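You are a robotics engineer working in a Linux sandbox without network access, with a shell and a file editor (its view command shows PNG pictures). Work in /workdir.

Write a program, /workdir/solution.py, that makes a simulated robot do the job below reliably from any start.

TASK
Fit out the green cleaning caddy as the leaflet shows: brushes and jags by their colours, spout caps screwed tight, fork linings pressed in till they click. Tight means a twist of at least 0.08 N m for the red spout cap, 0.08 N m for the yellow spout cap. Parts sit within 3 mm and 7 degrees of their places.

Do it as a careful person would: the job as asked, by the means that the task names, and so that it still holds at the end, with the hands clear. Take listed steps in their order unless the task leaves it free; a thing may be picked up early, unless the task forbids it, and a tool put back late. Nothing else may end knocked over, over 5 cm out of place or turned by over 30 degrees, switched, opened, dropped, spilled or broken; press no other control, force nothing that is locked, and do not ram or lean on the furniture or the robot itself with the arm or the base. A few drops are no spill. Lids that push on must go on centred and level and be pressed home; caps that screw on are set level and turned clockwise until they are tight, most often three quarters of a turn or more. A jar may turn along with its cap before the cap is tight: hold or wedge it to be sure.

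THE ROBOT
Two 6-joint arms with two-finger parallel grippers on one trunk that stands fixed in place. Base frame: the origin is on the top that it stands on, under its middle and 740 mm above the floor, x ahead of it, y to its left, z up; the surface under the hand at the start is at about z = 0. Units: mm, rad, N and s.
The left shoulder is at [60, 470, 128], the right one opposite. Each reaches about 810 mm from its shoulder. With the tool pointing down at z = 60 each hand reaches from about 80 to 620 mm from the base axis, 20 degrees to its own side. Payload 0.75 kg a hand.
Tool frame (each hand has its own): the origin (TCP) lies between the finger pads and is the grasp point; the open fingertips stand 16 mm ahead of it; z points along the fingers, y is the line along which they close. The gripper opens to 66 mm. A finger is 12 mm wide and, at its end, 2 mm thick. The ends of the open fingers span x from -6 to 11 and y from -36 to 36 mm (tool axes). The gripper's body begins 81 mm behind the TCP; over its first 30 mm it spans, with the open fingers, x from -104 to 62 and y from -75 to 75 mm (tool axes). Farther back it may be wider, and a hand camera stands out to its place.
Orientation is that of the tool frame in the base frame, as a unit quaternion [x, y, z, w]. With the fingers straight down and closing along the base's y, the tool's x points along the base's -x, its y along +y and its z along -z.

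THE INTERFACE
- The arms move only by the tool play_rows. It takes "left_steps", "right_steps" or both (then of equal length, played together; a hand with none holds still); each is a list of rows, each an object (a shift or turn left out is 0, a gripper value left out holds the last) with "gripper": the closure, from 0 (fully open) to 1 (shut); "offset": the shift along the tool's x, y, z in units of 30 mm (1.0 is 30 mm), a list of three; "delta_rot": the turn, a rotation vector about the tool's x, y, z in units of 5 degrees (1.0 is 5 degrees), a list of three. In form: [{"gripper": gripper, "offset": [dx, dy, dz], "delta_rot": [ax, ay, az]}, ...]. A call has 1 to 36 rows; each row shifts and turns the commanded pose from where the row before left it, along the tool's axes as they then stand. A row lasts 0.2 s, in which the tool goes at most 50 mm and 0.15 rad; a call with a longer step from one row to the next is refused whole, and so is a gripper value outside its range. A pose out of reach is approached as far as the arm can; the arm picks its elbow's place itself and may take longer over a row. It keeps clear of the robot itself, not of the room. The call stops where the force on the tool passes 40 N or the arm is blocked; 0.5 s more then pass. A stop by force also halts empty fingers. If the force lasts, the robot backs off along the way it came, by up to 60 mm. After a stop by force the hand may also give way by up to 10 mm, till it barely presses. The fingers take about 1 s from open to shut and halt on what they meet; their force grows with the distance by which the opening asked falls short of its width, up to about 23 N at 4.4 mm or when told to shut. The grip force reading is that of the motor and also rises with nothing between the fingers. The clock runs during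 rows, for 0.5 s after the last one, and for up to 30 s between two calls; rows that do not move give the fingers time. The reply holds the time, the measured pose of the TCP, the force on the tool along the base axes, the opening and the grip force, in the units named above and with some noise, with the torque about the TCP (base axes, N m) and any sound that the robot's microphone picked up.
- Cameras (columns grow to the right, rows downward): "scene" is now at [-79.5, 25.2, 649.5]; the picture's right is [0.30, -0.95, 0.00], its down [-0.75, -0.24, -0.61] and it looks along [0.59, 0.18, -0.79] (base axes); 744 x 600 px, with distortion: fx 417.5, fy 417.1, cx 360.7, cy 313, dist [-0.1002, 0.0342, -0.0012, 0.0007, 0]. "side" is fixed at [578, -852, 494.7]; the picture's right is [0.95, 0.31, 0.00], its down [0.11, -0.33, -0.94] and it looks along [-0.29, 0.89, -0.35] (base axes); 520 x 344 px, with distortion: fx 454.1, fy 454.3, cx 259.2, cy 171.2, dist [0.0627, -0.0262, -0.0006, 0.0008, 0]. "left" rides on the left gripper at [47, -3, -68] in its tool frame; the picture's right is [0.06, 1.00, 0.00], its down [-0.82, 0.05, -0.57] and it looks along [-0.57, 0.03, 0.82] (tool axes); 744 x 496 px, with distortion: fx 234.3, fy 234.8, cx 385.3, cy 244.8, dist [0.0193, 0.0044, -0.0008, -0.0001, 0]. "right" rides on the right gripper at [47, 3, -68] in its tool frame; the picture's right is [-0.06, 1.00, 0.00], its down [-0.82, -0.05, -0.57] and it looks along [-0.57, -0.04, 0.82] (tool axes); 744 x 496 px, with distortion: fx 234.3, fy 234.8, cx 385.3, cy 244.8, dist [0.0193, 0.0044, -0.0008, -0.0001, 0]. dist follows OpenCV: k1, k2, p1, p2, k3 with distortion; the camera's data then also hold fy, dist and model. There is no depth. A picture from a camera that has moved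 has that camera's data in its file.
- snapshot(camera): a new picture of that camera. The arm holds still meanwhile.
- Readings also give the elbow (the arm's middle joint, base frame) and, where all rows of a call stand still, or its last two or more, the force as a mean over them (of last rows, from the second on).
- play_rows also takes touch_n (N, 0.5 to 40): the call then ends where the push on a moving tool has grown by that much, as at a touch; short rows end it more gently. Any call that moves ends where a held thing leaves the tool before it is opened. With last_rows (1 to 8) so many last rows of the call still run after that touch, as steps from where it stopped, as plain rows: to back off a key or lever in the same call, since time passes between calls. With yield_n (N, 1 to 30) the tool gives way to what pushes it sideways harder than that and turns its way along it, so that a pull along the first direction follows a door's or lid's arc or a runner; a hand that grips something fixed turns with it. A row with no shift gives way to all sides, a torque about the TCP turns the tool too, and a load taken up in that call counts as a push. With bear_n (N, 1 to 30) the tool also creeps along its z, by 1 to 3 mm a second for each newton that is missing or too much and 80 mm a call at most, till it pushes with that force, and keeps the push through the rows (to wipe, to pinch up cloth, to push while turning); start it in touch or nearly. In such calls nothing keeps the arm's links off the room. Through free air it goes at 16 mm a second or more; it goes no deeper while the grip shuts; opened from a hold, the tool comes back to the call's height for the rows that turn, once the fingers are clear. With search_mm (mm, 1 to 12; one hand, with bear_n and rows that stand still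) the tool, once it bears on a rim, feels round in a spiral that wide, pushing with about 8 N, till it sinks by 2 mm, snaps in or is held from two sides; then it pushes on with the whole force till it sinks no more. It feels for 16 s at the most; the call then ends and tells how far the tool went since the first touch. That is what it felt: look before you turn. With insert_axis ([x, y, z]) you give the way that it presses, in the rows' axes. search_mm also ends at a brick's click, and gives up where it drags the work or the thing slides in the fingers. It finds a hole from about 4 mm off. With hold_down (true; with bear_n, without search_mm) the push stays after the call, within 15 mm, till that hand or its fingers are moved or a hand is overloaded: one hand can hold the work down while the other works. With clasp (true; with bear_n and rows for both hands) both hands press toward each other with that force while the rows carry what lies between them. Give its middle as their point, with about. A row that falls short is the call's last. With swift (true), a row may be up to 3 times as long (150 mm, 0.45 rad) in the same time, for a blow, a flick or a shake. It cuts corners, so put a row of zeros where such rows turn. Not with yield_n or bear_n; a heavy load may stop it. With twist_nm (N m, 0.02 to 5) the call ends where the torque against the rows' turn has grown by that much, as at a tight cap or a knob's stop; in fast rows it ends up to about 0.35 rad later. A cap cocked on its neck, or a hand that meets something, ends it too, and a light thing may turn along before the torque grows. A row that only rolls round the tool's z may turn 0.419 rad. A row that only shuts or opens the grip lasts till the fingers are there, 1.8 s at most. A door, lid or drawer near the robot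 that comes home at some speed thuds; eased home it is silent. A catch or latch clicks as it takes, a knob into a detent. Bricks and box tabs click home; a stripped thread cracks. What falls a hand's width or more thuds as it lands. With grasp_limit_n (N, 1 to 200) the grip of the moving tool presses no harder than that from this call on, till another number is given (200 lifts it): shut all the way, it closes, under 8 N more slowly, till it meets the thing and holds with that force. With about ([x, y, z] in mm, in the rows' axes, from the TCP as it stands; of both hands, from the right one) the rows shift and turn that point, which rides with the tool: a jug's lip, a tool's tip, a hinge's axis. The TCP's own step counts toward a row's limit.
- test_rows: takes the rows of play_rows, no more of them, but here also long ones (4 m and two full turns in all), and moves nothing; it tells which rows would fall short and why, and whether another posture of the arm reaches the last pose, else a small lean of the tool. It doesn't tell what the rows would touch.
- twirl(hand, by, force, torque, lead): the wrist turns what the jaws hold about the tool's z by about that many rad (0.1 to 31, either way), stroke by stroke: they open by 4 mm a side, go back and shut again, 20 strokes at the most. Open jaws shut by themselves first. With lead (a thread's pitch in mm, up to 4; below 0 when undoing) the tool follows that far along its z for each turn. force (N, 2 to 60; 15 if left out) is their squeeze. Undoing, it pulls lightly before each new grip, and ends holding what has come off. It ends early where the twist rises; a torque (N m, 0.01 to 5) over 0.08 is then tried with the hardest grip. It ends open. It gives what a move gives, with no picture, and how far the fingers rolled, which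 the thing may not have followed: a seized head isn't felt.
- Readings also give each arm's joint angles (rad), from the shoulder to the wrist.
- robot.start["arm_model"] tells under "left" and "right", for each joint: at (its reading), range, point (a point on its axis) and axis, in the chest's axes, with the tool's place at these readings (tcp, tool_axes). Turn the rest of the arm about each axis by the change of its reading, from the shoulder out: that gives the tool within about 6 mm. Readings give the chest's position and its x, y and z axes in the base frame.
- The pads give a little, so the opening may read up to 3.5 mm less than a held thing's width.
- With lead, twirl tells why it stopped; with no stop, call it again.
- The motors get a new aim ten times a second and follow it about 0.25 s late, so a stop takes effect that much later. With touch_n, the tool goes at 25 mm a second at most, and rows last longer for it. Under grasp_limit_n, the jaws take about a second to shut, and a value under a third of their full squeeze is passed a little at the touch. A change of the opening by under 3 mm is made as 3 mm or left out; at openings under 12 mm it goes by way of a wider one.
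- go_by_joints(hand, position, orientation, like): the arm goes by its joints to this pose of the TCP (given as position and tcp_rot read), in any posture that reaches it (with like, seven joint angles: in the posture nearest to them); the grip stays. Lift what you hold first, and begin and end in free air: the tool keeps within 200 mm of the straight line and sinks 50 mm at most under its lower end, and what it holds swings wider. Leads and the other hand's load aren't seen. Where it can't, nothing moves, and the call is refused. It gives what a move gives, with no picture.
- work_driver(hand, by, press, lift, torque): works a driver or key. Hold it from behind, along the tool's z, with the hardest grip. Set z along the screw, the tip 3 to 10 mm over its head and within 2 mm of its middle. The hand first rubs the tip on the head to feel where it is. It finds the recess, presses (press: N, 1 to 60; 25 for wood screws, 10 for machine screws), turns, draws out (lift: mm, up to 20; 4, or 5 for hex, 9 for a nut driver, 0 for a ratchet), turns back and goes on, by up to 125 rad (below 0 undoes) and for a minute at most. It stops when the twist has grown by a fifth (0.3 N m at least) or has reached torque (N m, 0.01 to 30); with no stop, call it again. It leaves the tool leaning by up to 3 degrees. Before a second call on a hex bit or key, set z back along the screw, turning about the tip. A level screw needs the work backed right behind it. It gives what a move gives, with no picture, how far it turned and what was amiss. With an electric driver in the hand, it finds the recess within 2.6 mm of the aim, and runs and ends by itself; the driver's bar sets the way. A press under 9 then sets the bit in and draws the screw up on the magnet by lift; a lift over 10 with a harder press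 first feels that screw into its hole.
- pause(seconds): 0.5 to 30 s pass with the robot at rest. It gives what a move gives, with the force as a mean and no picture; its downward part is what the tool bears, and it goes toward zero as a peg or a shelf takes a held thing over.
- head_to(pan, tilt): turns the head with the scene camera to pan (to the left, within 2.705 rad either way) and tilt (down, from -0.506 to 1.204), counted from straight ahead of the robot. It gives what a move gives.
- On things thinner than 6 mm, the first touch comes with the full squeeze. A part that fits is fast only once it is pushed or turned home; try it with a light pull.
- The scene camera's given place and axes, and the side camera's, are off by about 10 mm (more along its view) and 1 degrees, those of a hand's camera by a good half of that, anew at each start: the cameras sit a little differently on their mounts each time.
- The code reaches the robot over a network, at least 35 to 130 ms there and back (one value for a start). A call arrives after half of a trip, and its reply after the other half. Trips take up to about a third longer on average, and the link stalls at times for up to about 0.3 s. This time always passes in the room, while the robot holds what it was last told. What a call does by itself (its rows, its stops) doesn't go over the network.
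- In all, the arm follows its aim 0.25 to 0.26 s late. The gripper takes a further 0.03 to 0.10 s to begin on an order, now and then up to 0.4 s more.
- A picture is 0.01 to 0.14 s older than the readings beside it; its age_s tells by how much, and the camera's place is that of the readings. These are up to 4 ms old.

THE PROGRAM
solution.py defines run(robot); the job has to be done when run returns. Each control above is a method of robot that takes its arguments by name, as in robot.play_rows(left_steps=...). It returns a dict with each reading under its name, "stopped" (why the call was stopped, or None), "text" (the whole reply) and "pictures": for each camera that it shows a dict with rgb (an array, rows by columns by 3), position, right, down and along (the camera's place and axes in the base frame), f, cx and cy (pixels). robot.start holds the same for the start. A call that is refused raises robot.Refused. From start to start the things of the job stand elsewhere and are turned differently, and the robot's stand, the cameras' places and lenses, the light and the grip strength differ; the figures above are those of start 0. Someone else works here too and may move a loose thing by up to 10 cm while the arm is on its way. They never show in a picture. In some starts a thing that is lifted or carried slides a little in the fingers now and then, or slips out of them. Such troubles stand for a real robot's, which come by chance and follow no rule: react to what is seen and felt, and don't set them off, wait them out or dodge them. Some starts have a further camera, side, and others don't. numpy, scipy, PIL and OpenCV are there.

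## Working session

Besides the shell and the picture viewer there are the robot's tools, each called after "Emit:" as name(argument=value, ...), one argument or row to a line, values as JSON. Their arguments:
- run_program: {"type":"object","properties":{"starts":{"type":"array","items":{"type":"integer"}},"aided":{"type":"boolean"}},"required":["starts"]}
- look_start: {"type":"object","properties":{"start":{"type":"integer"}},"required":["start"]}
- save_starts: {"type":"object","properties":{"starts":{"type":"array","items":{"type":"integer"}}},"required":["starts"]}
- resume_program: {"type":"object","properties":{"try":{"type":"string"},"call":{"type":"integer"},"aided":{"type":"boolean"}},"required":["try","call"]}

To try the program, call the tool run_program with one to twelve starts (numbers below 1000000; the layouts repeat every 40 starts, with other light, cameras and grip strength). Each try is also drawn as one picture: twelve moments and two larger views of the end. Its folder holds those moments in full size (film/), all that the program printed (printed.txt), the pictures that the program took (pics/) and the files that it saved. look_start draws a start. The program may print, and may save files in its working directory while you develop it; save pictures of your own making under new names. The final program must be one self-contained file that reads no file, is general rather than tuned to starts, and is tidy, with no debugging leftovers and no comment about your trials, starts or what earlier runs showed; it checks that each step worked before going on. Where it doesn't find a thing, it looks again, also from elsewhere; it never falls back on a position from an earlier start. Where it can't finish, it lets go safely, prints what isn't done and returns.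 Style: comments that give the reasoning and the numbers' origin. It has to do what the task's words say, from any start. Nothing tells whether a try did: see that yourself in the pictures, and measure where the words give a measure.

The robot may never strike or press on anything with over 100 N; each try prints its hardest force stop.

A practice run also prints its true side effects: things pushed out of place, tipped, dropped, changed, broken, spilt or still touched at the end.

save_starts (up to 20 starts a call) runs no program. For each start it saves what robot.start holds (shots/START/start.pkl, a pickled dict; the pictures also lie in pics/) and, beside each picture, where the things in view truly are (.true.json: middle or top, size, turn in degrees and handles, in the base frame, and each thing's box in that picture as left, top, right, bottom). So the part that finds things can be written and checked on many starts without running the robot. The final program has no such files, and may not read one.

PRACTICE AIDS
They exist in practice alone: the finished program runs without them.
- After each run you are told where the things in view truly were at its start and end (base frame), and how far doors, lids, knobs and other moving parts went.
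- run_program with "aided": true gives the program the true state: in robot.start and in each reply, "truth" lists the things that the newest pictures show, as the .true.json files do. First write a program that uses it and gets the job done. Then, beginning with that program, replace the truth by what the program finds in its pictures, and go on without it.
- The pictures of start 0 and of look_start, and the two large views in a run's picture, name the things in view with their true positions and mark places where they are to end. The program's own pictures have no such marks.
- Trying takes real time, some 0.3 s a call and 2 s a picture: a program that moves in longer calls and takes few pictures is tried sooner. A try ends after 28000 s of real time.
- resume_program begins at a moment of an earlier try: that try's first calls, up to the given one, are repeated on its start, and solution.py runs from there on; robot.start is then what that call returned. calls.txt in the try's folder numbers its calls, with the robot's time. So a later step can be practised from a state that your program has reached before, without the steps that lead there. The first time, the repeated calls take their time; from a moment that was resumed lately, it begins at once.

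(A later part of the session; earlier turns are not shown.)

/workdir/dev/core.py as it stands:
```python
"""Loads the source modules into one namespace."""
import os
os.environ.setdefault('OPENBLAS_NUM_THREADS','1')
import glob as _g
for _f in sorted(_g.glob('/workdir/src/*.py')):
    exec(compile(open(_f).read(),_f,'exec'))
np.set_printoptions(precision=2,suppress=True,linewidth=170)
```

```bash
cd /workdir; cat src/70_planning.py
```

```text
# ======================================================================================
# Planning: where to look from, how to get there, and which grasps take a part to its place
# ======================================================================================

def raised(pose, height):
    return shift(0, 0, height) @ pose


def backed_off(tool):
    return tool @ shift(0, 0, -STANDOFF)


def posture_cost(arm, tools):
    """Zero for easy postures; it rises toward full stretch, a tight fold and a straight wrist."""
    q = arm.inverse(tools)
    with np.errstate(invalid="ignore"):
        usable = in_range(arm.hand, q, 0.07) & (q[..., 2] > 0.42) & (q[..., 2] < 2.85) & (np.abs(q[..., 3]) < 2.2) & (q[..., 4] > 0.3)
    cost = 3 * np.maximum(0, np.abs(q[..., 2] - 1.65) - 0.75) + 3 * np.maximum(0, 0.6 - q[..., 4])
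    return np.where(usable, cost, np.inf)


def arm_gaps(world, arm, q):
    """How far the elbow and the forearm, as balls of 45 mm radius, keep from the room and from barred postures."""
    elbow, wrist, _ = chain(arm.hand, q)
    bulge = elbow + 65 * unit(elbow - wrist)  # the upper arm stands out behind the elbow
    balls = apply(arm.base, np.linspace(bulge, wrist, 5).reshape(-1, 3))
    gaps = np.min([solid.distance(apply(inv(pose), balls)) for solid, pose in world.room()], axis=0)
    barred = [300 * np.abs(q - refused).max(1) - 25 for refused in arm.barred]
    return np.min([gaps.reshape(5, -1).min(0) - 45] + barred, axis=0)


def within_reach(hand, tool):
    """The pose, drawn in toward the shoulder if the arm would have to stretch out for it."""
    wrist = tool[:3, 3] - HAND * tool[:3, 2] - SHOULDER[hand]
    out = np.hypot(*wrist[:2])
    most = np.sqrt(max(580 ** 2 - wrist[2] ** 2, 1))
    return shift(*(wrist[:2] * min(0, most / out - 1))) @ tool


def route(world, arm, target, body, without=()):
    """Joint angles to pass through so that the body gets to the target well clear of everything.

    The stops to choose from are ways out of each end (up, back, as the arm came) and then random ones.
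    The shortest route through them is tested, its first blocked leg struck out, and so on. Near
    its ends, a route may be as tight as those ends are. If it can, it also passes above all that
    may have been moved since it was last seen.
    """
    obstacles, wanted = world.hazards(without), 14.0 if world.surveyed else 25.0
    ends = np.array([arm.joints, arm.inverse(target)])
    if np.isnan(ends).any():
        raise Setback("a pose is out of reach")
    end_tools = arm.forward(ends)
    end_gaps = np.minimum(body.gaps(end_tools, obstacles, wanted), arm_gaps(world, arm, ends))
    end_needs = np.minimum(0.7 * end_gaps, end_gaps - 1)
    levers = np.array([450, 450, 400, 300, 300, 120])  # mm that the hand moves per rad of each joint

    def lowest(tools):
        return (tools[:, 2, :3] @ body.corners.T).min(1) + tools[:, 2, 3]

    def clear(q, slack):
        tools = arm.forward(q)
        from_ends = (np.abs(tools[:, None, :3] - end_tools[:, :3]) @ (100, 100, 100, 1)).sum(2)
        need = np.minimum(wanted - slack, (end_needs + (0.08 - 0.006 * slack) * from_ends).min(1))
        climbed = lowest(end_tools) - 8 + 0.7 * np.maximum(0, np.linalg.norm(tools[:, None, :2, 3] - end_tools[:, :2, 3], axis=2) - 20)
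        high = (slack > 0) | (lowest(tools) > np.minimum(110, climbed.min(1)))
        return high & (np.minimum(body.gaps(tools, obstacles, wanted), arm_gaps(world, arm, q)) >= need)

    def usable(q):
        q = q[in_range(arm.hand, q, 0.05) & (q[:, 2] > 0.35) & (q[:, 4] > 0.25)]
        return q[clear(q, 0.1)] if len(q) else q

    ways_out = [within_reach(arm.hand, shift(0, 0, up) @ tool @ shift(0, 0, -back)) for tool in end_tools
                for up, back in ((35, 0), (0, 50), (80, 0), (30, 110), (140, 0), (210, 30))]
    ways_out = arm.inverse(np.array(ways_out))
    ways_out[:, 4] = np.minimum(ways_out[:, 4], JOINT_RANGE[arm.hand][4, 1] - 0.1)
    stops, random = np.vstack([ends, usable(np.vstack([ways_out, *arm.trail[:-1]]))]), np.random.default_rng(0)
    for slack in (0, 0.1, 0.1, 3, 6, 9):
        lengths = np.abs((stops[:, None] - stops) * levers).max(2)
        weights, passed = lengths + 30, set()
        for _ in range(25 + len(stops)):
            before = dijkstra(weights, indices=1, return_predecessors=True)[1]
            if before[0] < 0:
                break
            path = [0]
            while path[-1] != 1:
                path.append(before[path[-1]])
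            for a, b in sorted(set(zip(path, path[1:])) - passed, key=min):
                if not clear(np.linspace(stops[a], stops[b], int(lengths[a, b] / 14) + 2), slack).all():
                    weights[a, b] = weights[b, a] = np.inf
                    break
                passed.add((a, b))
            else:
                return list(stops[path])
        mixed = np.take_along_axis(stops, random.integers(len(stops), size=(40, 6)), 0)
        stops = np.vstack([stops, usable(mixed + random.normal(size=(40, 6)) * 70 / levers)[:14]])
    arm.barred.append(ends[1])
    raise Setback("there is no clear way")


def viewpoints(world, arm, target, distance, without=()):
    """Clear poses that have the target that far ahead of the open fingers, with their costs and eyes."""
    leans = [np.zeros(3)] + [rot_z(k * np.pi / 4)[:3, 0] * lean * DEG for k in range(8) for lean in (22, 45)]
    tools = np.array([shift(*target) @ turn(lean) @ rot_z(k * np.pi / 4) @ DOWN @ shift(0.2 * distance, 0, -distance)
                      for lean in leans for k in range(8)])
    costs = posture_cost(arm, tools) + 1.5 * (1 + tools[:, 2, 2])
    tools, costs = tools[np.isfinite(costs)], costs[np.isfinite(costs)]
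    if not len(tools):
        return []
    q, eyes = arm.inverse(tools), (tools @ arm.mount)[:, :3, 3]
    costs += 0.25 * np.abs(q - arm.joints).max(1)
    clear = np.minimum(gripper(FULL_OPENING).gaps(tools, world.hazards(), 30), arm_gaps(world, arm, q)) > 26
    probes = np.add(target, np.vstack([np.eye(3), -np.eye(3)[:2]]) * 8)
    others = world.things(without) + world.room()
    return [(cost + 4 * (1 - in_sight(eye, probes, others, 0).mean()), tool, eye)
            for cost, tool, eye in zip(costs[clear], tools[clear], eyes[clear])]


Pick = collections.namedtuple("Pick", "cost arm grasp tool opening skew")


class Plan:
    """The cheapest chain of grasps from wherever a part lies to its place.

    The left arm does the fitting, since only it can stand upright over all of the caddy. A part
    beyond its reach, or lying so that no one grasp suits both ends, is first put down on a free
    spot. With no place given, any free spot will do.
    """

    EXTRA_MOVE = 3.5
    RELEASE = 10.0  # how much wider than the part the fingers open to let go

    def __init__(self, world, arms, part, place=None, goal=None):
        self.world, self.arms, self.part, self.kind, self.place, self.goal = world, arms, part, part.kind, place, goal
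        self.to_goal = self.fitting_costs(self.kind.grasps)[0]

    def holds(self, poses, grasps, tilt):
        """Tool poses, from above and with the closing line near level, and their pose, grasp and turn."""
        turned, held = poses[:, None] @ self.kind.turns, np.array([grasp.tool for grasp in grasps])
        up = np.einsum("ptj,gjk->pgtk", turned[..., 2, :3], held[:, :3, :3])  # the vertical in the tool's axes
        p, g, t = np.nonzero((up[..., 2] < -0.45) & (np.abs(up[..., 1]) < tilt))
        return turned[p, t] @ held[g], p, g, t

    def tool_costs(self, arm, tools, openings, rise, without=()):
        """The cost of each pose with the way to it along the fingers and the way up from it."""
        back, up = backed_off(tools), raised(tools, rise)
        costs = posture_cost(arm, np.array([tools, back, up])).max(0) + 1.2 * (1 + tools[:, 2, 2]) + 3 * tools[:, 2, 1] ** 2
        gaps = np.where(np.isfinite(costs), 12.0, 0.0)
        if gaps.any():
            gaps[gaps > 0] = np.minimum(12, arm_gaps(self.world, arm, arm.inverse(tools[gaps > 0])))
        things = self.world.things([self.part, *without]) + self.world.room()
        # The fingers may come closer to the ground than to other things: a touch does no harm.
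        checks = (tools, self.world.ground(), 3.5), (tools, things, 1), ((tools + back) / 2, things, 0), (back, things, 0), (up, things, 0)
        for opening in np.unique(openings):
            for poses, obstacles, bonus in checks:
                alive = (gaps > 2.5) & (openings == opening)
                gaps[alive] = np.minimum(gaps[alive], gripper(opening).gaps(poses[alive], obstacles, 12) + bonus)
        return np.where(gaps > 2.5, costs + ((12 - gaps) / 6) ** 2, np.inf)

    def costs(self, hand, poses, grasps, rise, tilt):
        """What it costs to put the part at each pose by each grasp, and its best symmetric turn there."""
        tools, p, g, t = self.holds(poses, grasps, tilt)
        openings = np.array([min(FULL_OPENING, grasp.pinch.width + self.RELEASE) for grasp in grasps])
        costs = np.full((len(poses), len(grasps), len(self.kind.turns)), np.inf)
        costs[p, g, t] = self.tool_costs(self.arms[hand], tools, openings[g], rise)
        return costs.min(2), costs.argmin(2)

    def fitting_costs(self, grasps, slack=0.0):
        if self.place is None:
            return np.full(len(grasps), np.inf), None
        goal = raised(self.goal, self.kind.drop + slack)
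        (costs,), (turns,) = self.costs("left", goal[None], grasps, self.place.depth + 12, 0.4)
        for k, grasp in enumerate(grasps):
            blind = max(0, grasp.tool[2, 0])  # the foot leans away from the camera, behind the part
            blind += self.kind.solid.distance((grasp.tool @ self.arms["left"].mount)[:3, 3]) < 30  # the part covers the lens
            costs[k] += grasp.pinch.cost + angle_between(grasp.tool[:3, 2], -EZ) + 2 * blind
            if grasp.pinch.cost == NOT_TO_FIT:
                costs[k] = np.inf
        return costs, turns

    def spots(self):
        """A few free, level spots with room round them: some that suit both arms, and some for each alone."""
        xy = np.mgrid[110:490:20, -300:660:20].reshape(2, -1).T.astype(float)
        radius = self.kind.solid.radius
        rim = ring(radius + 10, 0, sides=8)[:, :2]
        levels = self.world.level((xy[:, None] + np.r_[rim, rim * 0.5]).reshape(-1, 2)).reshape(len(xy), -1)
        level = levels.max(1)
        free = np.min([solid.distance(apply(inv(pose), np.c_[xy, level.clip(0) + 15]))
                       for solid, pose in self.world.things([self.part]) + self.world.room()], axis=0) - radius
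        good = (levels.min(1) > level - 0.5) & (level > -1) & (level < MAT + 1) & (free > 12)
        xy, level, room = xy[good], level[good], np.minimum(free[good] + 40, 130)
        fan = np.array([turn(rot_z(k * np.pi / 4)[:3, 0] * lean * DEG) @ DOWN for k in range(8) for lean in (15, 40, 60)])
        tools = np.array([shift(*spot, 35) for spot in xy]).reshape(-1, 1, 4, 4) @ fan
        left, right = (np.exp(-posture_cost(self.arms[hand], tools)).mean(1) for hand in HANDS)
        spots = []
        for worth, count in ((left * right * room, 4), (left * room, 3), (right * room, 1)):
            for _ in range(count):
                for taken, _ in spots:
                    worth = np.where(np.linalg.norm(xy - taken, axis=1) < 55, 0, worth)
                if worth.any():
                    spots.append((xy[worth.argmax()], level[worth.argmax()]))
        return spots

    def parking(self):
        """Poses to put the part down in, the cost from each on, and the cost from each grasp on."""
        poses = np.array([self.kind.laid(orientation, *spot) for spot in self.spots()
                          for park in self.kind.parks for orientation in self.kind.yawed(park)]).reshape(-1, 4, 4)
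        pinches = np.array([grasp.pinch.cost for grasp in self.kind.grasps])
        costs = {hand: self.costs(hand, poses, self.kind.grasps, 20, 0.2)[0] + pinches / 2 for hand in HANDS}
        onward = {"left": self.to_goal, "right": np.full(len(pinches), np.inf)}
        values = self.EXTRA_MOVE * (poses[:, 2, 2] < 0.9)
        for _ in range(4 if self.place else 1):  # a part upside down and out of reach takes that many moves
            if self.place:
                values = self.EXTRA_MOVE + np.min([(costs[hand] + onward[hand]).min(1) for hand in HANDS], axis=0)
            onward = {hand: np.minimum(onward[hand], (costs[hand] + values[:, None]).min(0, initial=np.inf)) for hand in HANDS}
        return poses, values, onward

    def picks(self, spare, skew, without):
        """The ways to take the part with the jaws that much wider than it, each with its grasp's number.

        With a skew, the jaws come at it out of square by that angle, and turn it as they shut.
        """
        grasps = self.kind.grasps
        tools, _, g, _ = self.holds(self.part.pose[None], grasps, 0.75)
        skews = np.array([turn(skew * rot_y(k * np.pi / 4)[:3, 0]) for k in range(8 if skew else 1)])
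        pads = np.array([shift(*grasp.pinch.pad) for grasp in grasps])[g, None]
        tools, g = (tools[:, None] @ pads @ skews @ np.linalg.inv(pads)).reshape(-1, 4, 4), np.repeat(g, len(skews))
        openings = np.array([min(FULL_OPENING, grasp.pinch.width + spare) for grasp in grasps])[g]
        itself = [(self.kind.solid, self.part.pose)]
        for arm in self.arms.values():
            costs = self.tool_costs(arm, tools, openings, self.world.sunk(self.part) + 18, without)
            for k in np.flatnonzero(np.isfinite(costs)):
                if not skew or gripper(openings[k]).gaps(np.array([tools[k], tools[k] @ shift(0, 0, -15)]), itself, 3).min() > 2:
                    cost = costs[k] + grasps[g[k]].pinch.cost / 2 + 0.08 * abs(arm.inverse(tools[k])[5])
                    cost += 2.0 * sum(tools[k, :3, :3].ravel() @ tried[:3, :3].ravel() > 2.8 for tried in self.part.shunned)
                    yield g[k], Pick(cost, arm, grasps[g[k]], tools[k], openings[k], skew)

    def pick(self, keep=None, without=()):
        """The best way to take the part from where it is now, or None; `keep` is the way under way."""
        best, best_cost = None, np.inf
        # Where it is tight the jaws open less, and in a corner they come askew.
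        for spare, skew, extra in ((self.kind.spare, 0, 0), (9, 0, 0.8), (22, 10 * DEG, 5), (22, 18 * DEG, 7), (30, 28 * DEG, 10)):
            if best_cost < extra + self.to_goal.min():
                break
            for k, pick in sorted(self.picks(spare, skew, without), key=lambda pair: pair[1].cost + self.to_goal[pair[0]]):
                cost = pick.cost + extra - 1.0 * (keep is not None and pick.tool[:3, :3].ravel() @ keep.tool[:3, :3].ravel() > 2.95)
                onward = self.to_goal[k] if pick.arm.hand == "left" else np.inf
                if self.place is None or min(cost + onward, best_cost) > cost + self.EXTRA_MOVE + self.to_goal.min():
                    onward = self.parking[2][pick.arm.hand][k]
                if cost + onward < best_cost:
                    best, best_cost = pick, cost + onward
        return best and best._replace(cost=best_cost)

    def hindrance(self):
        """A loose neighbour that has to be moved aside before the part can be taken, if that helps."""
        loose = [part for part in self.world.parts if part is not self.part and part.pose is not None and part.place is None
                 and self.world.sunk(part) < MAT + 1 and np.linalg.norm(part.middle - self.part.middle) < 150]
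        loose.sort(key=lambda part: np.linalg.norm(part.middle - self.part.middle))
        for group in [[part] for part in loose] + [loose] * (len(loose) > 1):
            if self.pick(without=group):
                return group[0]
        return None

    def destination(self, arm, may_fit=True):
        """Where to take the part, held as it is: (pose, whether that is its place).

        Where it sits deeper in the fingers than planned, it is let go a little short of the ground.
        """
        grasp = Grasp(inv(arm.grip), arm.pinch)
        fitting, turns = np.inf, None
        for slack in (0, 3) if arm.hand == "left" and may_fit else ():
            if not np.isfinite(fitting):
                (fitting,), turns = self.fitting_costs([grasp], slack)
        for slack in () if fitting <= self.EXTRA_MOVE + self.to_goal.min() < np.inf else (0, 3, 10):
            poses, values, _ = self.parking
            costs, parked_turns = self.costs(arm.hand, raised(poses, slack), [grasp], 20, 0.35 + 0.04 * slack)
            totals = costs[:, 0] + np.minimum(values, 100)
            if totals.min(initial=np.inf) < fitting:
                k = totals.argmin()
                return poses[k] @ self.kind.turns[parked_turns[k, 0]], False
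        if np.isfinite(fitting):
            return self.goal @ self.kind.turns[turns[0]], True
        return self.last_resort(arm), False

    def last_resort(self, arm):
        """A pose on a free spot for a part that can't be put down so that it stays: the lowest, to topple least."""
        poses = np.array([self.kind.laid(rot_z(k * np.pi / 4) @ DOWN @ rot_y(lean * DEG) @ arm.grip, xy, level + 2)
                          for xy, level in self.spots() for k in range(8) for lean in range(-60, 61, 20)]).reshape(-1, 4, 4)
        openings = np.full(len(poses), min(FULL_OPENING, arm.pinch.width + self.RELEASE))
        costs = self.tool_costs(arm, poses @ inv(arm.grip), openings, 20) + (poses @ np.r_[self.kind.solid.centre, 1])[:, 2] / 5
        if not np.isfinite(costs).any():
            raise Setback(f"there is nowhere to put the {self.kind.name}")
        return poses[costs.argmin()]
```

```bash
cd /workdir; cat src/80_bench.py
```

```text
# ======================================================================================
# Moving the hands about and looking over the bench
# ======================================================================================

class Bench:
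    # Spots (caddy frame) whose pictures together cover the mat and the table round it.
    SPOTS = [(60, -330), (230, -320), (-140, -300), (-150, -80), (130, -80), (130, 80), (-150, 150), (0, 310), (150, 350), (0, 0)]

    def __init__(self, robot):
        self.robot = robot
        self.arms = {hand: Arm(robot, hand) for hand in HANDS}
        self.world = None

    def go(self, arm, target):
        """Takes a hand to a pose by a clear way, with the other one out of it."""
        for other in self.arms.values():
            if other is not arm:
                self.rest(other)
        self.travel(arm, target)

    def rest(self, arm):
        home = shift(300, 0.9 * SHOULDER[arm.hand][1] - 20, 270) @ DOWN
        if apart(arm.tool, home)[0] > 90:
            self.travel(arm, home)

    def travel(self, arm, target):
        if arm.adrift:
            arm.anchor()
        body = gripper(round(arm.width))
        if arm.held:
            body = Solid(body.pieces + arm.held.kind.solid.moved(arm.grip).pieces)
        reply = arm.travel(route(self.world, arm, target, body))
        self.check_hold(arm)
        if reply["stopped"]:
            raise Setback("the arm was stopped on its way")

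    def check_hold(self, arm):
        """The fingers run together when a part leaves them."""
        if arm.held and arm.width < max(0.5 * arm.pinch.width, arm.pinch.width - 12):
            part, arm.held = arm.held, None
            part.last_seen = np.r_[arm.tool[:2, 3], MAT]
            raise Setback(f"the {part.kind.name} slipped out of the fingers")

    def look(self, arm, about=()):
        """A picture, and all that it tells about the arm, what it holds and the parts other than these."""
        view = self.world.prepare(arm.look())
        if self.world.surveyed:
            carried = [(arm.held.kind.solid, arm.tool @ arm.grip)] if arm.held else []
            self.world.survey.trim(view, [thing for thing in self.world.things() if thing[0] is not CADDY] + carried)
            if arm.held:
                self.world.refit_grip(view)
            self.world.review(view, about)
        return view

    def look_at(self, target, distance, eyes=(), about=()):
        """A picture of a spot, by whichever hand has the best view unlike those from these eyes."""
        choices = [(cost + 3 * sum(angle_between(eye - target, used - target) < 30 * DEG for used in eyes), arm, tool)
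                   for arm in self.arms.values() for cost, tool, eye in viewpoints(self.world, arm, target, distance, about)]
        for _, arm, tool in sorted(choices, key=lambda choice: choice[0])[:3]:
            with contextlib.suppress(Setback):
                self.go(arm, tool)
                if arm.width < FULL_OPENING - 3:
                    arm.open_to(FULL_OPENING)
                return self.look(arm, about)
        return None

    def survey(self):
        """Finds the caddy, calibrates both arms on it and finds the parts."""
        caddy = find_caddy(self.robot.start["pictures"]["scene"])
        for pan in (0.3, 0.8, -0.2, -0.7, 0.3):
            if caddy is None:
                self.robot.head_to(pan=pan, tilt=0.95)
                caddy = find_caddy(self.robot.snapshot(camera="scene")["pictures"]["scene"])
        if caddy is None:
            raise Setback("the caddy is nowhere to be seen")
        world = self.world = World(Survey(self.arms, caddy), list(leaflet()))
        views = [view for arm in self.arms.values() for view in self.calibrate(arm)]
        for view in self.sweep(170, []):
            world.survey.sight(view)
            views.append(view)
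        for view in views:
            view.camera = view.arm.camera(view.q)
            world.prepare(view)
        note("survey", len(world.survey.sightings), pose_text(truth_caddy() @ inv(world.caddy)))  # DEV
        world.detect(views, world.parts)
        eyes = [view.eye for view in views]
        for view in self.sweep(120, eyes) if world.lost() else ():
            views = views[-15:] + [view]
            world.detect([view], world.lost())
            if not world.lost():
                break
        world.detect(views, world.lost())
        world.surveyed = True

    def calibrate(self, arm):
        """Views the caddy from postures that differ as much as they can, until six views have told."""
        survey, views, used = self.world.survey, [], []
        corners = apply(self.world.caddy, CADDY.corners[::3])
        tools = np.array([tool for y in (-330, -220, -110, 0, 110) for distance in (130, 200)
                          for cost, tool, _ in viewpoints(self.world, arm, apply(self.world.caddy, (0, y, DECK)), distance) if cost < 6])
        seen = np.einsum("nij,kj->nki", inv(tools @ arm.mount), np.c_[corners, np.ones(len(corners))])
        in_picture = ((np.abs(seen[..., 0]) < 1.4 * seen[..., 2]) & (np.abs(seen[..., 1] + 0.3 * seen[..., 2]) < 0.65 * seen[..., 2])).mean(1)
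        costs = 6 * (1 - in_picture) + np.linalg.norm(seen[..., :3], axis=2).mean(1) / 80 + posture_cost(arm, tools)
        q = arm.inverse(tools)
        for _ in range(12):
            novelty = np.min([np.linalg.norm((q - other) * (1, 1, 1, 1.5, 1.5, 0.6), axis=1) for other in used], axis=0) if used else 0
            k = np.argmin(costs + 0.2 * np.abs(q - arm.joints).max(1) - 2 * np.minimum(novelty, 1.3) + (0 if used else 8 * tools[:, 2, 2]))
            costs[k] = np.inf
            with contextlib.suppress(Setback):
                self.go(arm, tools[k])
                views.append(arm.look())
                if not arm.mounted:
                    arm.calibrate_mount(views[-1])
                used.append(q[k])
                survey.sight(views[-1])
            if survey.count(arm) == 6:
                return views
        raise Setback(f"the {arm.hand} hand's camera can't make out the caddy")

    def sweep(self, distance, eyes, spots=None):
        """Pictures of the whole bench, one by one, taken from other sides than these eyes."""
        for spot in spots or self.SPOTS:
            view = self.look_at(apply(self.world.caddy, (*spot, 30)), distance, eyes)
            if view:
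                eyes.append(view.eye)
                yield view

    def find(self, part):
        """Looks for a lost part: round where it was last, then further and further off."""
        last, eyes, views = apply(inv(self.world.caddy), part.last_seen)[:2], [], []
        spots = [last, last] + sorted(self.SPOTS, key=lambda spot: np.linalg.norm(last - spot))
        for view in itertools.chain(self.sweep(170, eyes, spots), self.sweep(110, eyes, spots)):
            views = views[-3:] + [view]
            self.world.detect(views, self.world.lost())
            if part.pose is not None:
                return
        raise Setback(f"the {part.kind.name} can't be found")
```

```bash
cd /workdir; cat src/90_job.py
```

```text
# ======================================================================================
# The job
# ======================================================================================

class Job(Bench):
    HOVER = 9.0  # how far over its place's rim a part waits while the camera checks it
    PUSH = 4.0  # N; the force reading is good to about 1.5 N
    TOUCH = 12.0  # N; the joints' friction alone would set off a lighter stop

    def __init__(self, robot):
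        super().__init__(robot)
        self.fitted = {}  # the part in each finished place, by the place's name

    def goal(self, place):
        return (self.fitted[place.host].pose if place.host else self.world.caddy) @ place.pose

    def reach(self, arm, target):
        """Moves in gently, and once more after a stop; tells if the tool has got there."""
        for _ in range(2):
            if not arm.approach(target, self.TOUCH)["stopped"]:
                break
        return apart(arm.tool, target)[0] < 4

    # ---- taking a part and putting it down

    def take(self, plan):
        """Stands off the part until a picture from there leaves the plan as it is, then grips and lifts it."""
        part, pick, seen = plan.part, None, False
        for _ in range(6):
            pick = plan.pick(pick)
            if pick is None:
                return None
            arm = pick.arm
            note("pick", part.kind.name, arm.hand, "%.1f" % pick.cost, pose_text(pick.tool), pick.grasp.pinch.point, pick.opening, "skew%d" % round(pick.skew / DEG))  # DEV
            off, turned = apart(arm.tool, backed_off(pick.tool))
            if seen and off < 10 and turned < 12 * DEG and abs(arm.width - pick.opening) < 4:
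                break
            seen = self.stand_off(part, pick)
        part.shunned.append(pick.tool)
        try:
            self.close_in(part, pick)
            self.grip(arm, part, pick)
        except Setback:
            if not arm.held:
                arm.withdraw(arm.tool)
            raise
        return arm

    def stand_off(self, part, pick):
        arm = pick.arm
        if arm.width > pick.opening + 2:
            arm.open_to(pick.opening)
        self.go(arm, backed_off(pick.tool))
        if arm.width < pick.opening - 2:
            arm.open_to(pick.opening)
        if not self.world.confirm(part, self.look(arm, [part])):
            part.shunned.append(pick.tool)
            raise Setback(f"the {part.kind.name} is no longer where it was")
        return True

    def close_in(self, part, pick):
        """Brings the open fingers round the part, and centres them on it by one more picture."""
        arm, on_part, expected = pick.arm, inv(part.pose) @ pick.tool, part.pose
        arm.line(backed_off(pick.tool))
        arrived = self.reach(arm, pick.tool)
        note("  at part", vtext(unstep(inv(pick.tool) @ arm.tool)))  # DEV
        if not arrived or not self.world.confirm(part, self.look(arm, [part])):
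            raise Setback(f"the fingers did not get round the {part.kind.name}")
        target = part.kind.spun_like(part.pose, expected) @ on_part
        note("  shifted", vtext(unstep(inv(pick.tool) @ target)))  # DEV
        if apart(target, pick.tool)[0] > 6:
            raise Setback(f"the {part.kind.name} has moved")
        arm.settle(nudged(pick.tool, np.r_[target[:3, 3] - pick.tool[:3, 3], 0, 0, 0]), 0.9, tries=2)

    def grip(self, arm, part, pick):
        pinch, pose = pick.grasp.pinch, part.kind.spun_like(part.pose, pick.tool @ inv(pick.grasp.tool))
        lift = self.world.sunk(part) + 18
        arm.open_to(0)
        part.views, part.last_seen = [], part.middle
        note("  shut %.1f of %.1f" % (arm.width, pinch.width), vtext(unstep(inv(pose) @ arm.tool @ inv(pick.grasp.tool))))  # DEV
        if not -5 < arm.width - pinch.width < 2.5 + 25 * pick.skew:
            arm.open_to(pick.opening)
            raise Setback(f"the fingers did not close on the {part.kind.name} as they should")
        # The pads draw the part to the middle between them and square it with their faces.
        grip = inv(arm.tool) @ pose
        point, line = apply(grip, pinch.point), grip[:3, :3] @ pinch.axis
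        square = swing(line, EY * np.sign(line[1]))
        arm.held, arm.strained, part.pose = part, False, None
        arm.pinch = pinch._replace(cost=NOT_TO_FIT) if pick.skew else pinch
        arm.grip = arm.taken = shift(*point * (1, 0, 1)) @ turn(square) @ shift(*-point) @ grip
        arm.line(raised(arm.tool, lift), 8, learn=0)
        self.check_hold(arm)
        part.shunned = []

    def let_go(self, arm):
        """Opens the fingers with the arm relaxed, so that it doesn't spring, and backs off."""
        part, here = arm.held, arm.tool
        arm.anchor()
        arm.open_to(arm.pinch.width + Plan.RELEASE)
        part.pose, part.lean, part.views, arm.held = here @ arm.grip, LOOSE, [], None
        note("  released", vtext(unstep(inv(here) @ arm.tool)))  # DEV
        arm.withdraw(here)

    def put_down(self, arm, pose):
        part = arm.held
        self.go(arm, raised(pose, 20) @ inv(arm.grip))
        self.look(arm)
        self.reach(arm, raised(part.kind.spun_like(pose, arm.tool @ arm.grip), -1) @ inv(arm.grip))
        self.check_hold(arm)
        self.let_go(arm)
        self.world.confirm(part, self.look(arm, [part]))

    def make_room(self, plan):
        """Moves aside a neighbour that keeps the fingers from the part."""
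        neighbour = plan.hindrance()
        if neighbour is None:
            raise Setback(f"the {plan.kind.name} can't be gripped where it lies")
        note("hindrance", neighbour.kind.name)  # DEV
        aside = Plan(self.world, self.arms, neighbour)
        arm = self.take(aside)
        if arm is None:
            raise Setback(f"the {neighbour.kind.name} can't be moved off the {plan.kind.name}")
        self.put_down(arm, aside.destination(arm)[0])

    # ---- fitting a part

    def shortfall(self, arm, place):
        """The held part's shift and turn away from its place."""
        held = arm.tool @ arm.grip
        return difference(held, place.kind.spun_like(self.goal(place), held))

    def sight_place(self, arm, place):
        """The tool's pose with the held part in its place, from a fresh picture of both."""
        view = self.look(arm)
        if place.host:
            self.world.refit_seated(self.fitted[place.host], view)
        return place.kind.spun_like(self.goal(place), arm.tool @ arm.grip) @ inv(arm.grip)

    def feel_in(self, arm, place, target):
        """Lowers the held part with a light push. Wherever it is held up, it wipes round in a growing spiral.

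        The holes have no chamfer and 0.4 to 0.6 mm of play, while pictures and joints err by a
        millimetre or two. A harder push would swing the part in the fingers. Tells if it got down.
        """
        foot, widest = arm.grip[:3, 3], 3.1 if place.kind.slender else 5.1

        def offset():
            return apply(arm.tool, foot) - apply(target, foot)

        centre, level, radius, angle, rim = np.zeros(3), offset()[2], 0.0, 0.0, None
        while radius < (1.1 if offset()[2] < min(4, place.depth - 9) else widest):
            before, bearing = offset()[2], arm.force[2] > self.PUSH / 2
            if before < (place.kind.drop or -5):
                return True
            level = max(level - np.clip((0.45 if radius else 0.9) * (self.PUSH - arm.force[2]), -2, 3.5), before - 8)
            middle = centre + level * EZ + bearing * (level - before) * (arm.yielding(foot) - EZ)
            turns = angle + np.arange(1, 5) * np.pi / 4 if radius else [angle] * 2
            arm.wipe([shift(*middle + radius * rot_z(each)[:3, 0]) @ target for each in turns])
            self.check_hold(arm)
            note("    feel r%.1f level %.1f" % (radius, level), offset(), arm.force)  # DEV
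            angle = turns[-1]
            if before - offset()[2] > 1.3 and arm.force[2] < self.PUSH:
                # Sunk after a wipe, the hand is where the hole holds it, unless the part swings.
                found = centre + (0.5 if place.kind.slender else 1) * (offset() * (1, 1, 0) - centre) * (radius > 0)
                centre, radius = found * min(1, 0.8 * widest / max(np.linalg.norm(found), 0.1)), 0.0
            else:
                rim, radius = offset()[2] if rim is None else rim, max(radius + 0.4, 1.0)
        return offset()[2] < min(4 + place.kind.drop, place.depth - 3.5) or rim - offset()[2] > place.depth - 3

    def insert(self, arm, place, pose):
        self.go(arm, raised(pose, place.depth + self.HOVER) @ inv(arm.grip))
        arm.sounds = ""
        for _ in range(4):
            target = self.sight_place(arm, place)
            arm.line(raised(target, place.depth + 4), 4)
            arm.settle(raised(target, place.depth + 4), 0.8, arm.grip[:3, 3], 2)
            down = self.feel_in(arm, place, target)
            note("  down", down, vtext(self.shortfall(arm, place)), arm.force)  # DEV
            if down or place.fix == "click" and "snap" in arm.sounds:
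                return
            arm.strained = True
            arm.line(raised(target, place.depth + self.HOVER), 5, learn=0)
            self.check_hold(arm)
        raise Setback(f"the {place.name} does not go in")

    def click_home(self, arm):
        """Presses ever harder, up to what a push fit may take, until the click is heard."""
        for force in (18, 25, 30):
            if "snap" not in arm.sounds:
                arm.press(force)
                note("  click", force, arm.force, arm.sounds)  # DEV
        return "snap" in arm.sounds

    def over_cap(self, place):
        """The tool's poses, all round, for turning a cap that sits on its neck."""
        return np.array([shift(*self.goal(place)[:3, 3] + 20 * EZ) @ rot_z(k * np.pi / 12) @ DOWN for k in range(24)])

    def twirl(self, arm, place, rolled, **how):
        """One go at a cap, freshly centred, since the hand drifts as it twirls: how far it rolled, and why it ended."""
        tools = raised(self.over_cap(place), -min(2, rolled / 5))
        target = tools[np.abs(arm.inverse(tools)[:, 5]).argmin()]
        arm.line(target, 8)
        arm.settle(target, 0.8)
        reply = arm.call("twirl", hand=arm.hand, **how)
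        arm.adrift = True
        note("  twirl %.2f" % reply["fingers rolled"], reply["strokes"], vtext(difference(arm.tool, target)), reply["left_ft_torque"], arm.width, arm.sounds)  # DEV
        return abs(reply["fingers rolled"]), reply["stopped"] or ""

    def screw_tight(self, arm, part, place):
        """Turns a cap that sits on its neck, from straight above; the square pocket holds the bottle.

        The cap counts as tight when a second go, freshly gripped, meets the full twist at once as
        well. One that jams early, or never gets tight, is undone, so that it can be lifted off.
        """
        tools = self.over_cap(place)
        arm.open_to(26.7 + place.kind.spare)
        self.go(arm, backed_off(tools[np.abs(arm.inverse(tools)[:, 5]).argmin()]))
        self.world.refit_seated(self.fitted[place.host], self.look(arm, [part]))
        stops, rolled = 0, 0.0
        for _ in range(9):
            roll, end = self.twirl(arm, place, rolled, by=5.0, force=15, torque=CAP_TWIST, lead=CAP_PITCH)
            rolled += roll
            stops = 1 + stops * (roll < 1.2) if "twist" in end else 0
            if stops == 2 or "nothing" in end:
                break
        tight = stops == 2 and rolled > 2.5 * np.pi  # the thread is two turns long
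        for left in () if tight or "nothing" in end else np.arange(min(rolled, 14) + 2, 0, -5):
            self.twirl(arm, place, left, by=-5.0, force=25, torque=1.0)
        arm.open_to(26.7 + place.kind.spare)
        arm.withdraw(arm.tool)
        return tight

    def inspect(self, part, place, view):
        """Whether the picture has the part in its place. The hand has felt how deep it went; a picture errs by some mm."""
        goal = place.kind.spun_like(self.goal(place), part.pose)
        matches = [self.world.rate(part, [view], goal, lean, reaches, 250, True) for lean, reaches in ((LEVEL, (4, 3)), (LOOSE, (8, 6, 4, 3)))]
        for match in matches:
            off = difference(match.pose, goal)
            note("  inspect %.2f" % match.score, vtext(off), show(part, match))  # DEV
            if match.score > max(FOUND - 0.05, best_of(matches).score - 0.12) and np.linalg.norm(off[:3]) < 6 and np.linalg.norm(off[3:5]) < 6 * DEG:
                return True
        return False

    def advance(self, part, place):
        """Moves the part one step on: to a free spot or into its place. Tells if it is there now."""
        if part.pose is None:
            self.find(part)
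        plan = Plan(self.world, self.arms, part, place, self.goal(place))
        arm = self.take(plan)
        if arm is None:
            self.make_room(plan)
            return False
        pose, there = plan.destination(arm)
        note("carry", there, pose_text(pose), pose_text(pose @ inv(arm.grip)))  # DEV
        if not there:
            self.put_down(arm, pose)
            return False
        self.insert(arm, place, pose)
        clicked = place.fix == "click" and self.click_home(arm)
        self.let_go(arm)
        view = self.look(arm, [part])
        if not (clicked if place.fix == "click" else self.inspect(part, place, view)):
            self.world.confirm(part, view)
            raise Setback(f"the {place.name} does not sit in its place")
        part.pose = place.kind.spun_like(self.goal(place), part.pose)
        if place.fix == "screw" and not self.screw_tight(arm, part, place):
            raise Setback(f"the {place.name} does not get tight")
        return True

    def empty_hands(self, place=None):
        """After a setback the hands put down what they hold, if they can so that it gets on toward this place."""
        for arm in self.arms.values():
            if arm.held:
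                onward = (place, self.goal(place)) if place and arm.held.kind is place.kind else ()
                self.put_down(arm, Plan(self.world, self.arms, arm.held, *onward).destination(arm, False)[0])

    def workable(self, place):
        """Whether the place's host is in, and the hand has room to turn a cap."""
        if place.host and place.host not in self.fitted:
            return False
        others = self.world.things([part for part in self.world.parts if not part.place or part.place.name == place.host])
        return place.fix != "screw" or gripper(FULL_OPENING).gaps(self.over_cap(place), others, 5).min() > 2

    def fill(self, place):
        """Works at one place until it is filled or has had too many setbacks."""
        spare = [part for part in self.world.parts if part.kind is place.kind and not part.place]
        part = min(spare, key=lambda part: np.inf if part.pose is None else np.linalg.norm(part.middle - self.goal(place)[:3, 3]))
        for arm in self.arms.values():
            arm.barred = []
        setbacks = 0
        for _ in range(20):
            try:
                self.empty_hands(place)
                if self.advance(part, place):
                    part.place, self.fitted[place.name] = place, part
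                    return
            except (Setback, self.robot.Refused) as setback:
                note("SETBACK", setback)  # DEV
                setbacks += 1
                if setbacks == 10:
                    print(f"Giving up on the {place.name}: {setback}.")
                    return

    def still_there(self, part, views):
        """Whether a fitted part shows in its place: in these pictures, or else in closer ones."""
        top, eyes = part.middle + 0.5 * part.kind.solid.radius * EZ, []
        for _ in range(4):
            chosen = self.world.best_views(part, top, views)
            score = self.world.rate(part, chosen, part.pose, LOOSE, expected=True).score if chosen else 0
            note("  final", part.place.name, len(chosen), "%.2f" % score)  # DEV
            if score > FOUND - 0.1:
                return True
            view = self.look_at(top, 120, eyes, [part]) if len(eyes) < 3 else None
            if view is None:
                break
            views, eyes = [view], eyes + [view.eye]
        return len(eyes) < 2

    def review_caddy(self):
        """Looks over the finished places, and strikes off any whose part is gone."""
        views = list(self.sweep(190, [], [(0, 130), (0, 0), (0, -130)]))
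        for name, part in list(self.fitted.items()):
            if not self.still_there(part, views):
                part.last_seen, part.pose, part.place = part.middle, None, None
                del self.fitted[name]

    def persist(self, action):
        """Has a few goes at something that a setback should not end."""
        for _ in range(4):
            with contextlib.suppress(Setback, self.robot.Refused):
                return action()

    def missing(self):
        return [place for place in chosen_places(self.world.places) if place.name not in self.fitted]

    def run(self):
        try:
            self.survey()
        except Setback as setback:
            print(f"Nothing is done: {setback}.")
            return
        for _ in range(2):
            for place in self.missing():
                if self.workable(place):
                    note("=====", place.name)  # DEV
                    self.fill(place)
            self.persist(self.empty_hands)
            self.persist(self.review_caddy)
            if not self.missing():
                break
        for arm in self.arms.values():
            self.persist(functools.partial(self.rest, arm))
        print("Not done: " + ", ".join(place.name for place in self.missing()) if self.missing() else "The caddy is fitted out.")


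def run(robot):
    Job(robot).run()
```

```bash
cd /workdir/dev; cat p2.py; cat vw.py; cat lg.sh sb.sh; grep -n "SHORT\|SETBACK\|=====\|pick\|carry\|hindr" ../runs/018_start13/log.txt | cut -c1-220 | head -60
```

```text
from vw import *
from core import *
import sys
def why(job,part,spare=9,top=8):
    W=job.world;plan=Plan(W,job.arms,part);grasps=part.kind.grasps
    tools,_,g,_=plan.holds(part.pose[None],grasps,0.75)
    op=np.array([min(66,x.pinch.width+spare) for x in grasps])[g]
    for arm in job.arms.values():
        pc=posture_cost(arm,np.array([tools,backed_off(tools),raised(tools,W.sunk(part)+18)])).max(0);ok=np.flatnonzero(np.isfinite(pc))
        print(arm.hand,len(tools),'posture ok',len(ok),'sunk',W.sunk(part))
        rows=[]
        for k in ok:
            obs=[('ground',W.ground(),3.5)]+[('thing%d'%i,[t],1) for i,t in enumerate(W.things([part]))]+[('room%d'%i,[t],1) for i,t in enumerate(W.room())]
            G=[(min(gripper(op[k]).gaps(np.array([tools[k]] if n=='ground' else [tools[k],backed_off(tools[k]),raised(tools[k],18)]),o,12))+b,n) for n,o,b in obs]+[(arm_gaps(W,arm,arm.inverse(tools[k:k+1]))[0],'arm')]
            G.sort();rows.append((G[0][0],'%s z%d lean %d pc%.1f'%(grasps[g[k]].pinch.axis.round(1),grasps[g[k]].pinch.point[2],np.degrees(angle_between(tools[k,:3,2],-EZ)),pc[k]),[(round(a,1),n) for a,n in G[:2]]))
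        for r in sorted(rows,key=lambda r:-r[0])[:top]: print('  ',*r[1:])
if __name__=='__main__':
  for a in sys.argv[1:]:
    s,k,name=a.split(':');job=job_at('017_start'+s,int(k))
    for part in [p for p in job.world.parts if p.kind.name==name and not p.place and p.pose is not None]:
        print('==',a,part.middle.round(),part.pose[:3,2].round(2));why(job,part,top=4)
from viz import *
import types,rec,pickle,core
KINDS={p.kind.name:p.kind for p in leaflet()}
def states(run):
    f=open(f'/workdir/runs/{run}/views.pkl','rb')
    while True:
        try: yield pickle.load(f)
        except EOFError: return
def views(run,test=lambda d:True):
    A={h:types.SimpleNamespace(hand=h) for h in HANDS};D={d['k']:d for d in states(run) if test(d)}
    for k,(n,a,r) in enumerate(rec.records(run)):
        if k not in D: continue
        d=D[k];v=View(rec.decode(r)['pictures'][d['hand']])
        v.__dict__.update(d);v.arm=A[d['hand']];v.blockers=[(fingers(round(v.width)),inv(v.mount))];v.run=run;v.state=d
        yield v
def pose_in(v,name):
    if v.held==name: return v.tool@v.grip
    L=[P for n,P,_ in v.parts if n==name and P is not None]
    return min(L,key=lambda P:np.linalg.norm(P[:3,3]-v.tool[:3,3])) if L else None
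def others(v,name=None):
    P0=pose_in(v,name) if name else None
    return [(KINDS[n].solid,P) for n,P,_ in v.parts if P is not None and P is not P0]+([(KINDS[v.held].solid,v.tool@v.grip)] if v.held and v.held!=name else [])
def job_at(run,k):
    """a Job as it was at the last picture up to call k"""
    import live
    S=list(states(run));d=([d for d in S if d['k']<=k] or S[:1])[-1];r=rec.Replay(run);r.n=d['k'];r.truth=d['truth'];core.ROBOT[0]=r;core.load_truth(int(run.split('start')[1]))
    job=core.Job(r);S=core.Survey(job.arms,d['first']);S.x=d['x'];S.adopt(S.x);W=job.world=core.World(S,list(core.leaflet()));W.surveyed=True
    PL={p.name:p for p in W.places}
    for p,(n,P,pl) in zip(W.parts,d['parts']):
        p.pose=P;p.place=PL.get(pl)
        if pl: job.fitted[pl]=p
    for h,a in d['arms'].items():
        A=job.arms[h];A.q,A.mount,A.width,A.grip,A.taken,A.trim=a['q'],a['mount'],a['width'],a['grip'],a['taken'],a['trim']
        A.held=None if a['held'] is None else W.parts[a['held']];A.pinch=a['pinch'] and core.Pinch(*a['pinch'])
    job.PL=PL
    return job
def view_at(job,run,k):
    v=next(views(run,lambda d:d['k']==k));v.arm=job.arms[v.hand];return job.world.prepare(v)
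#!/bin/sh
# usage: lg.sh 'pattern' run...
p="$1"; shift
for r in "$@"; do echo "## $r"; grep -E "^ *[0-9]+ +[0-9.]+ .*($p)" /workdir/runs/$r/log.txt | sed -E 's/^ *([0-9]+) +[0-9.]+ +([0-9]+ )? */\1 /' | cut -c1-${W:-130}; done
#!/bin/sh
# setbacks of a batch, with repeats counted
for r in /workdir/runs/$1_start*; do printf "%s: " "${r##*start}"; grep -E "SETBACK|CRASH|hindrance|nudge" $r/log.txt | sed -E 's/^ *([0-9]+) +[0-9.]+ +([0-9]+ )? *(SETBACK )?(the )?/\1 /' | awk '{k=$1;$1="";if($0==p){c++}else{if(p!="")printf "%s%s%s; ",pk,p,(c>1?" x" c:"");p=$0;pk=k;c=1}}END{if(p!="")printf "%s%s%s",pk,p,(c>1?" x" c:"");print ""}' | cut -c1-${W:-900}; done
31:  74   82.2    13 ===== solvent bottle
32:  74   82.2    15 pick solvent bottle right 8.3 (595.1,-219.3,31.3 t12.7 a-28 y-28.4) (0, 0, 54.224999999999994) 66.0 skew0
36:  79  101.9    15 pick solvent bottle right 7.6 (594.6,-218.9,33.3 t12.1 a-35 y-29.4) (0, 0, 54.224999999999994) 66.0 skew0
43:  90  113.3    16 carry False (430.0,-203.0,34.0 t90.0 a90 y90.0) (430.0,-148.8,45.8 t13.9 a89 y90.0)
49: 102  125.8    18 pick solvent bottle left 4.5 (429.1,-142.1,43.0 t47.5 a-89 y-89.2) (0, 0, 54.224999999999994) 66.0 skew0
53: 107  135.2    18 pick solvent bottle left 3.8 (430.8,-144.7,40.6 t60.5 a-89 y-89.5) (0, 0, 54.224999999999994) 66.0 skew0
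57: 109  136.8    18 pick solvent bottle left 2.7 (431.0,-144.6,41.4 t60.7 a-89 y-89.3) (0, 0, 54.224999999999994) 66.0 skew0
64: 120  148.2    18 carry True (348.6,101.0,18.0 t0.0 a0 y90.1) (348.6,112.0,78.6 t29.5 a-89 y90.1)
84: 144  175.2    19 ===== left fork
85: 144  175.2    19 pick fork left 1.9 (449.8,375.6,113.8 t15.1 a-179 y-0.3) (0, 0, 90) 38.0 skew0
89: 148  180.5    19 pick fork left 0.9 (450.0,376.8,114.0 t14.8 a-179 y0.1) (0, 0, 90) 38.0 skew0
96: 158  190.6    19 carry True (310.3,302.9,20.1 t0.0 a0 y0.1) (316.2,302.9,119.0 t15.2 a-179 y0.1)
121: 187  218.9    20 ===== right fork
122: 187  218.9    20 pick fork left 2.2 (449.6,445.6,113.9 t15.0 a179 y-0.1) (0, 0, 90) 38.0 skew0
126: 191  222.5    20 pick fork left 1.2 (449.9,446.7,114.0 t14.7 a-179 y0.2) (0, 0, 90) 38.0 skew0
133: 201  232.5    20 carry True (310.8,-21.1,20.1 t0.0 a0 y-179.9) (305.3,-21.1,119.3 t15.0 a0 y-179.9)
159: 231  267.7    20 ===== left lining
160: 231  267.7    23 pick fork lining left 17.6 (430.6,514.7,34.1 t7.3 a92 y-2.1) (0, 0, 21) 66.0 skew10
164: 235  278.6    24 pick fork lining left 16.5 (430.8,514.7,35.1 t7.1 a99 y-2.0) (0, 0, 21) 66.0 skew10
171: 245  288.6    24 carry False (255.6,540.9,24.5 t90.0 a-105 y-15.0) (249.5,518.2,35.0 t0.8 a74 y-105.0)
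177: 259  306.9    26 pick fork lining left 6.9 (247.0,506.8,33.7 t46.2 a73 y74.2) (0, 0, 32) 66.0 skew0
178: 262  317.1    26 SHORT left hand would fall short: row 13 (row 13: the arm would meet the robot's body; short by 9.0 mm and 0.0 rad; no clear posture reaches the last pose from here; it does with the tool turned by 
179: 262  317.1    26 SETBACK the arm can't go that way
180: 262  317.1    28 pick fork lining left 6.9 (247.0,506.8,33.7 t46.2 a73 y74.2) (0, 0, 32) 66.0 skew0
181: 264  319.8    28 SHORT left hand would fall short: row 14 (row 14: the arm would meet the robot's body; short by 9.0 mm and 0.0 rad; no clear posture reaches the last pose from here; it does with the tool turned by 
182: 264  319.8    28 SETBACK the arm can't go that way
183: 264  319.8    30 pick fork lining left 6.9 (247.0,506.8,33.7 t46.2 a73 y74.2) (0, 0, 32) 66.0 skew0
184: 266  322.8    30 SHORT left hand would fall short: row 14 (row 14: the arm would meet the robot's body; short by 8.0 mm and 0.0 rad; no clear posture reaches the last pose from here; it does with the tool turned by 
185: 266  322.8    30 SETBACK the arm can't go that way
186: 266  322.8    33 pick fork lining left 6.9 (247.0,506.8,33.7 t46.2 a73 y74.2) (0, 0, 32) 66.0 skew0
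187: 268  325.9    33 SHORT left hand would fall short: row 14 (row 14: the arm would meet the robot's body; short by 8.0 mm and 0.0 rad; no clear posture reaches the last pose from here; it does with the tool turned by 
188: 268  325.9    33 SETBACK the arm can't go that way
189: 268  325.9    35 pick fork lining left 6.9 (247.0,506.8,33.7 t46.2 a73 y74.2) (0, 0, 32) 66.0 skew0
190: 270  329.1    35 SHORT left hand would fall short: row 14 (row 14: the arm would meet the robot's body; short by 8.0 mm and 0.0 rad; no clear posture reaches the last pose from here; it does with the tool turned by 
191: 270  329.1    35 SETBACK the arm can't go that way
192: 270  329.1    37 pick fork lining left 6.9 (247.0,506.8,33.7 t46.2 a73 y74.2) (0, 0, 32) 66.0 skew0
193: 272  332.3    37 SHORT left hand would fall short: row 14 (row 14: the arm would meet the robot's body; short by 8.0 mm and 0.0 rad; no clear posture reaches the last pose from here; it does with the tool turned by 
194: 272  332.3    37 SETBACK the arm can't go that way
195: 272  332.3    40 pick fork lining left 6.9 (247.0,506.8,33.7 t46.2 a73 y74.2) (0, 0, 32) 66.0 skew0
196: 274  335.4    40 SHORT left hand would fall short: row 14 (row 14: the arm would meet the robot's body; short by 8.0 mm and 0.0 rad; no clear posture reaches the last pose from here; it does with the tool turned by 
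197: 274  335.4    40 SETBACK the arm can't go that way
198: 274  335.4    42 pick fork lining left 6.9 (247.0,506.8,33.7 t46.2 a73 y74.2) (0, 0, 32) 66.0 skew0
199: 276  338.4    42 SHORT left hand would fall short: row 14 (row 14: the arm would meet the robot's body; short by 9.0 mm and 0.0 rad; no clear posture reaches the last pose from here; it does with the tool turned by 
200: 276  338.4    42 SETBACK the arm can't go that way
201: 276  338.4    44 pick fork lining left 6.9 (247.0,506.8,33.7 t46.2 a73 y74.2) (0, 0, 32) 66.0 skew0
202: 278  341.4    44 SHORT left hand would fall short: row 14 (row 14: the arm would meet the robot's body; short by 8.0 mm and 0.0 rad; no clear posture reaches the last pose from here; it does with the tool turned by 
203: 278  341.4    44 SETBACK the arm can't go that way
204: 278  341.4    46 pick fork lining left 6.9 (247.0,506.8,33.7 t46.2 a73 y74.2) (0, 0, 32) 66.0 skew0
205: 280  344.6    46 SHORT left hand would fall short: row 14 (row 14: the arm would meet the robot's body; short by 8.0 mm and 0.0 rad; no clear posture reaches the last pose from here; it does with the tool turned by 
206: 280  344.6    46 SETBACK the arm can't go that way
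207: 280  344.6    46 ===== right lining
208: 280  344.6    49 pick fork lining left 8.4 (250.0,517.4,33.9 t46.2 a73 y74.2) (0, 0, 21) 66.0 skew0
209: 282  347.8    49 SHORT left hand would fall short: row 14 (row 14: the arm would meet the robot's body; short by 7.0 mm and 0.0 rad; no clear posture reaches the last pose from here; it does with the tool turned by 
210: 282  347.8    49 SETBACK the arm can't go that way
211: 282  347.8    51 pick fork lining left 8.4 (250.0,517.4,33.9 t46.2 a73 y74.2) (0, 0, 21) 66.0 skew0
212: 284  351.0    51 SHORT left hand would fall short: row 14 (row 14: the arm would meet the robot's body; short by 7.0 mm and 0.0 rad; no clear posture reaches the last pose from here; it does with the tool turned by 
213: 284  351.0    51 SETBACK the arm can't go that way
214: 284  351.0    54 pick fork lining left 8.4 (250.0,517.4,33.9 t46.2 a73 y74.2) (0, 0, 21) 66.0 skew0
215: 286  354.2    54 SHORT left hand would fall short: row 14 (row 14: the arm would meet the robot's body; short by 7.0 mm and 0.0 rad; no clear posture reaches the last pose from here; it does with the tool turned by 
216: 286  354.2    54 SETBACK the arm can't go that way
```

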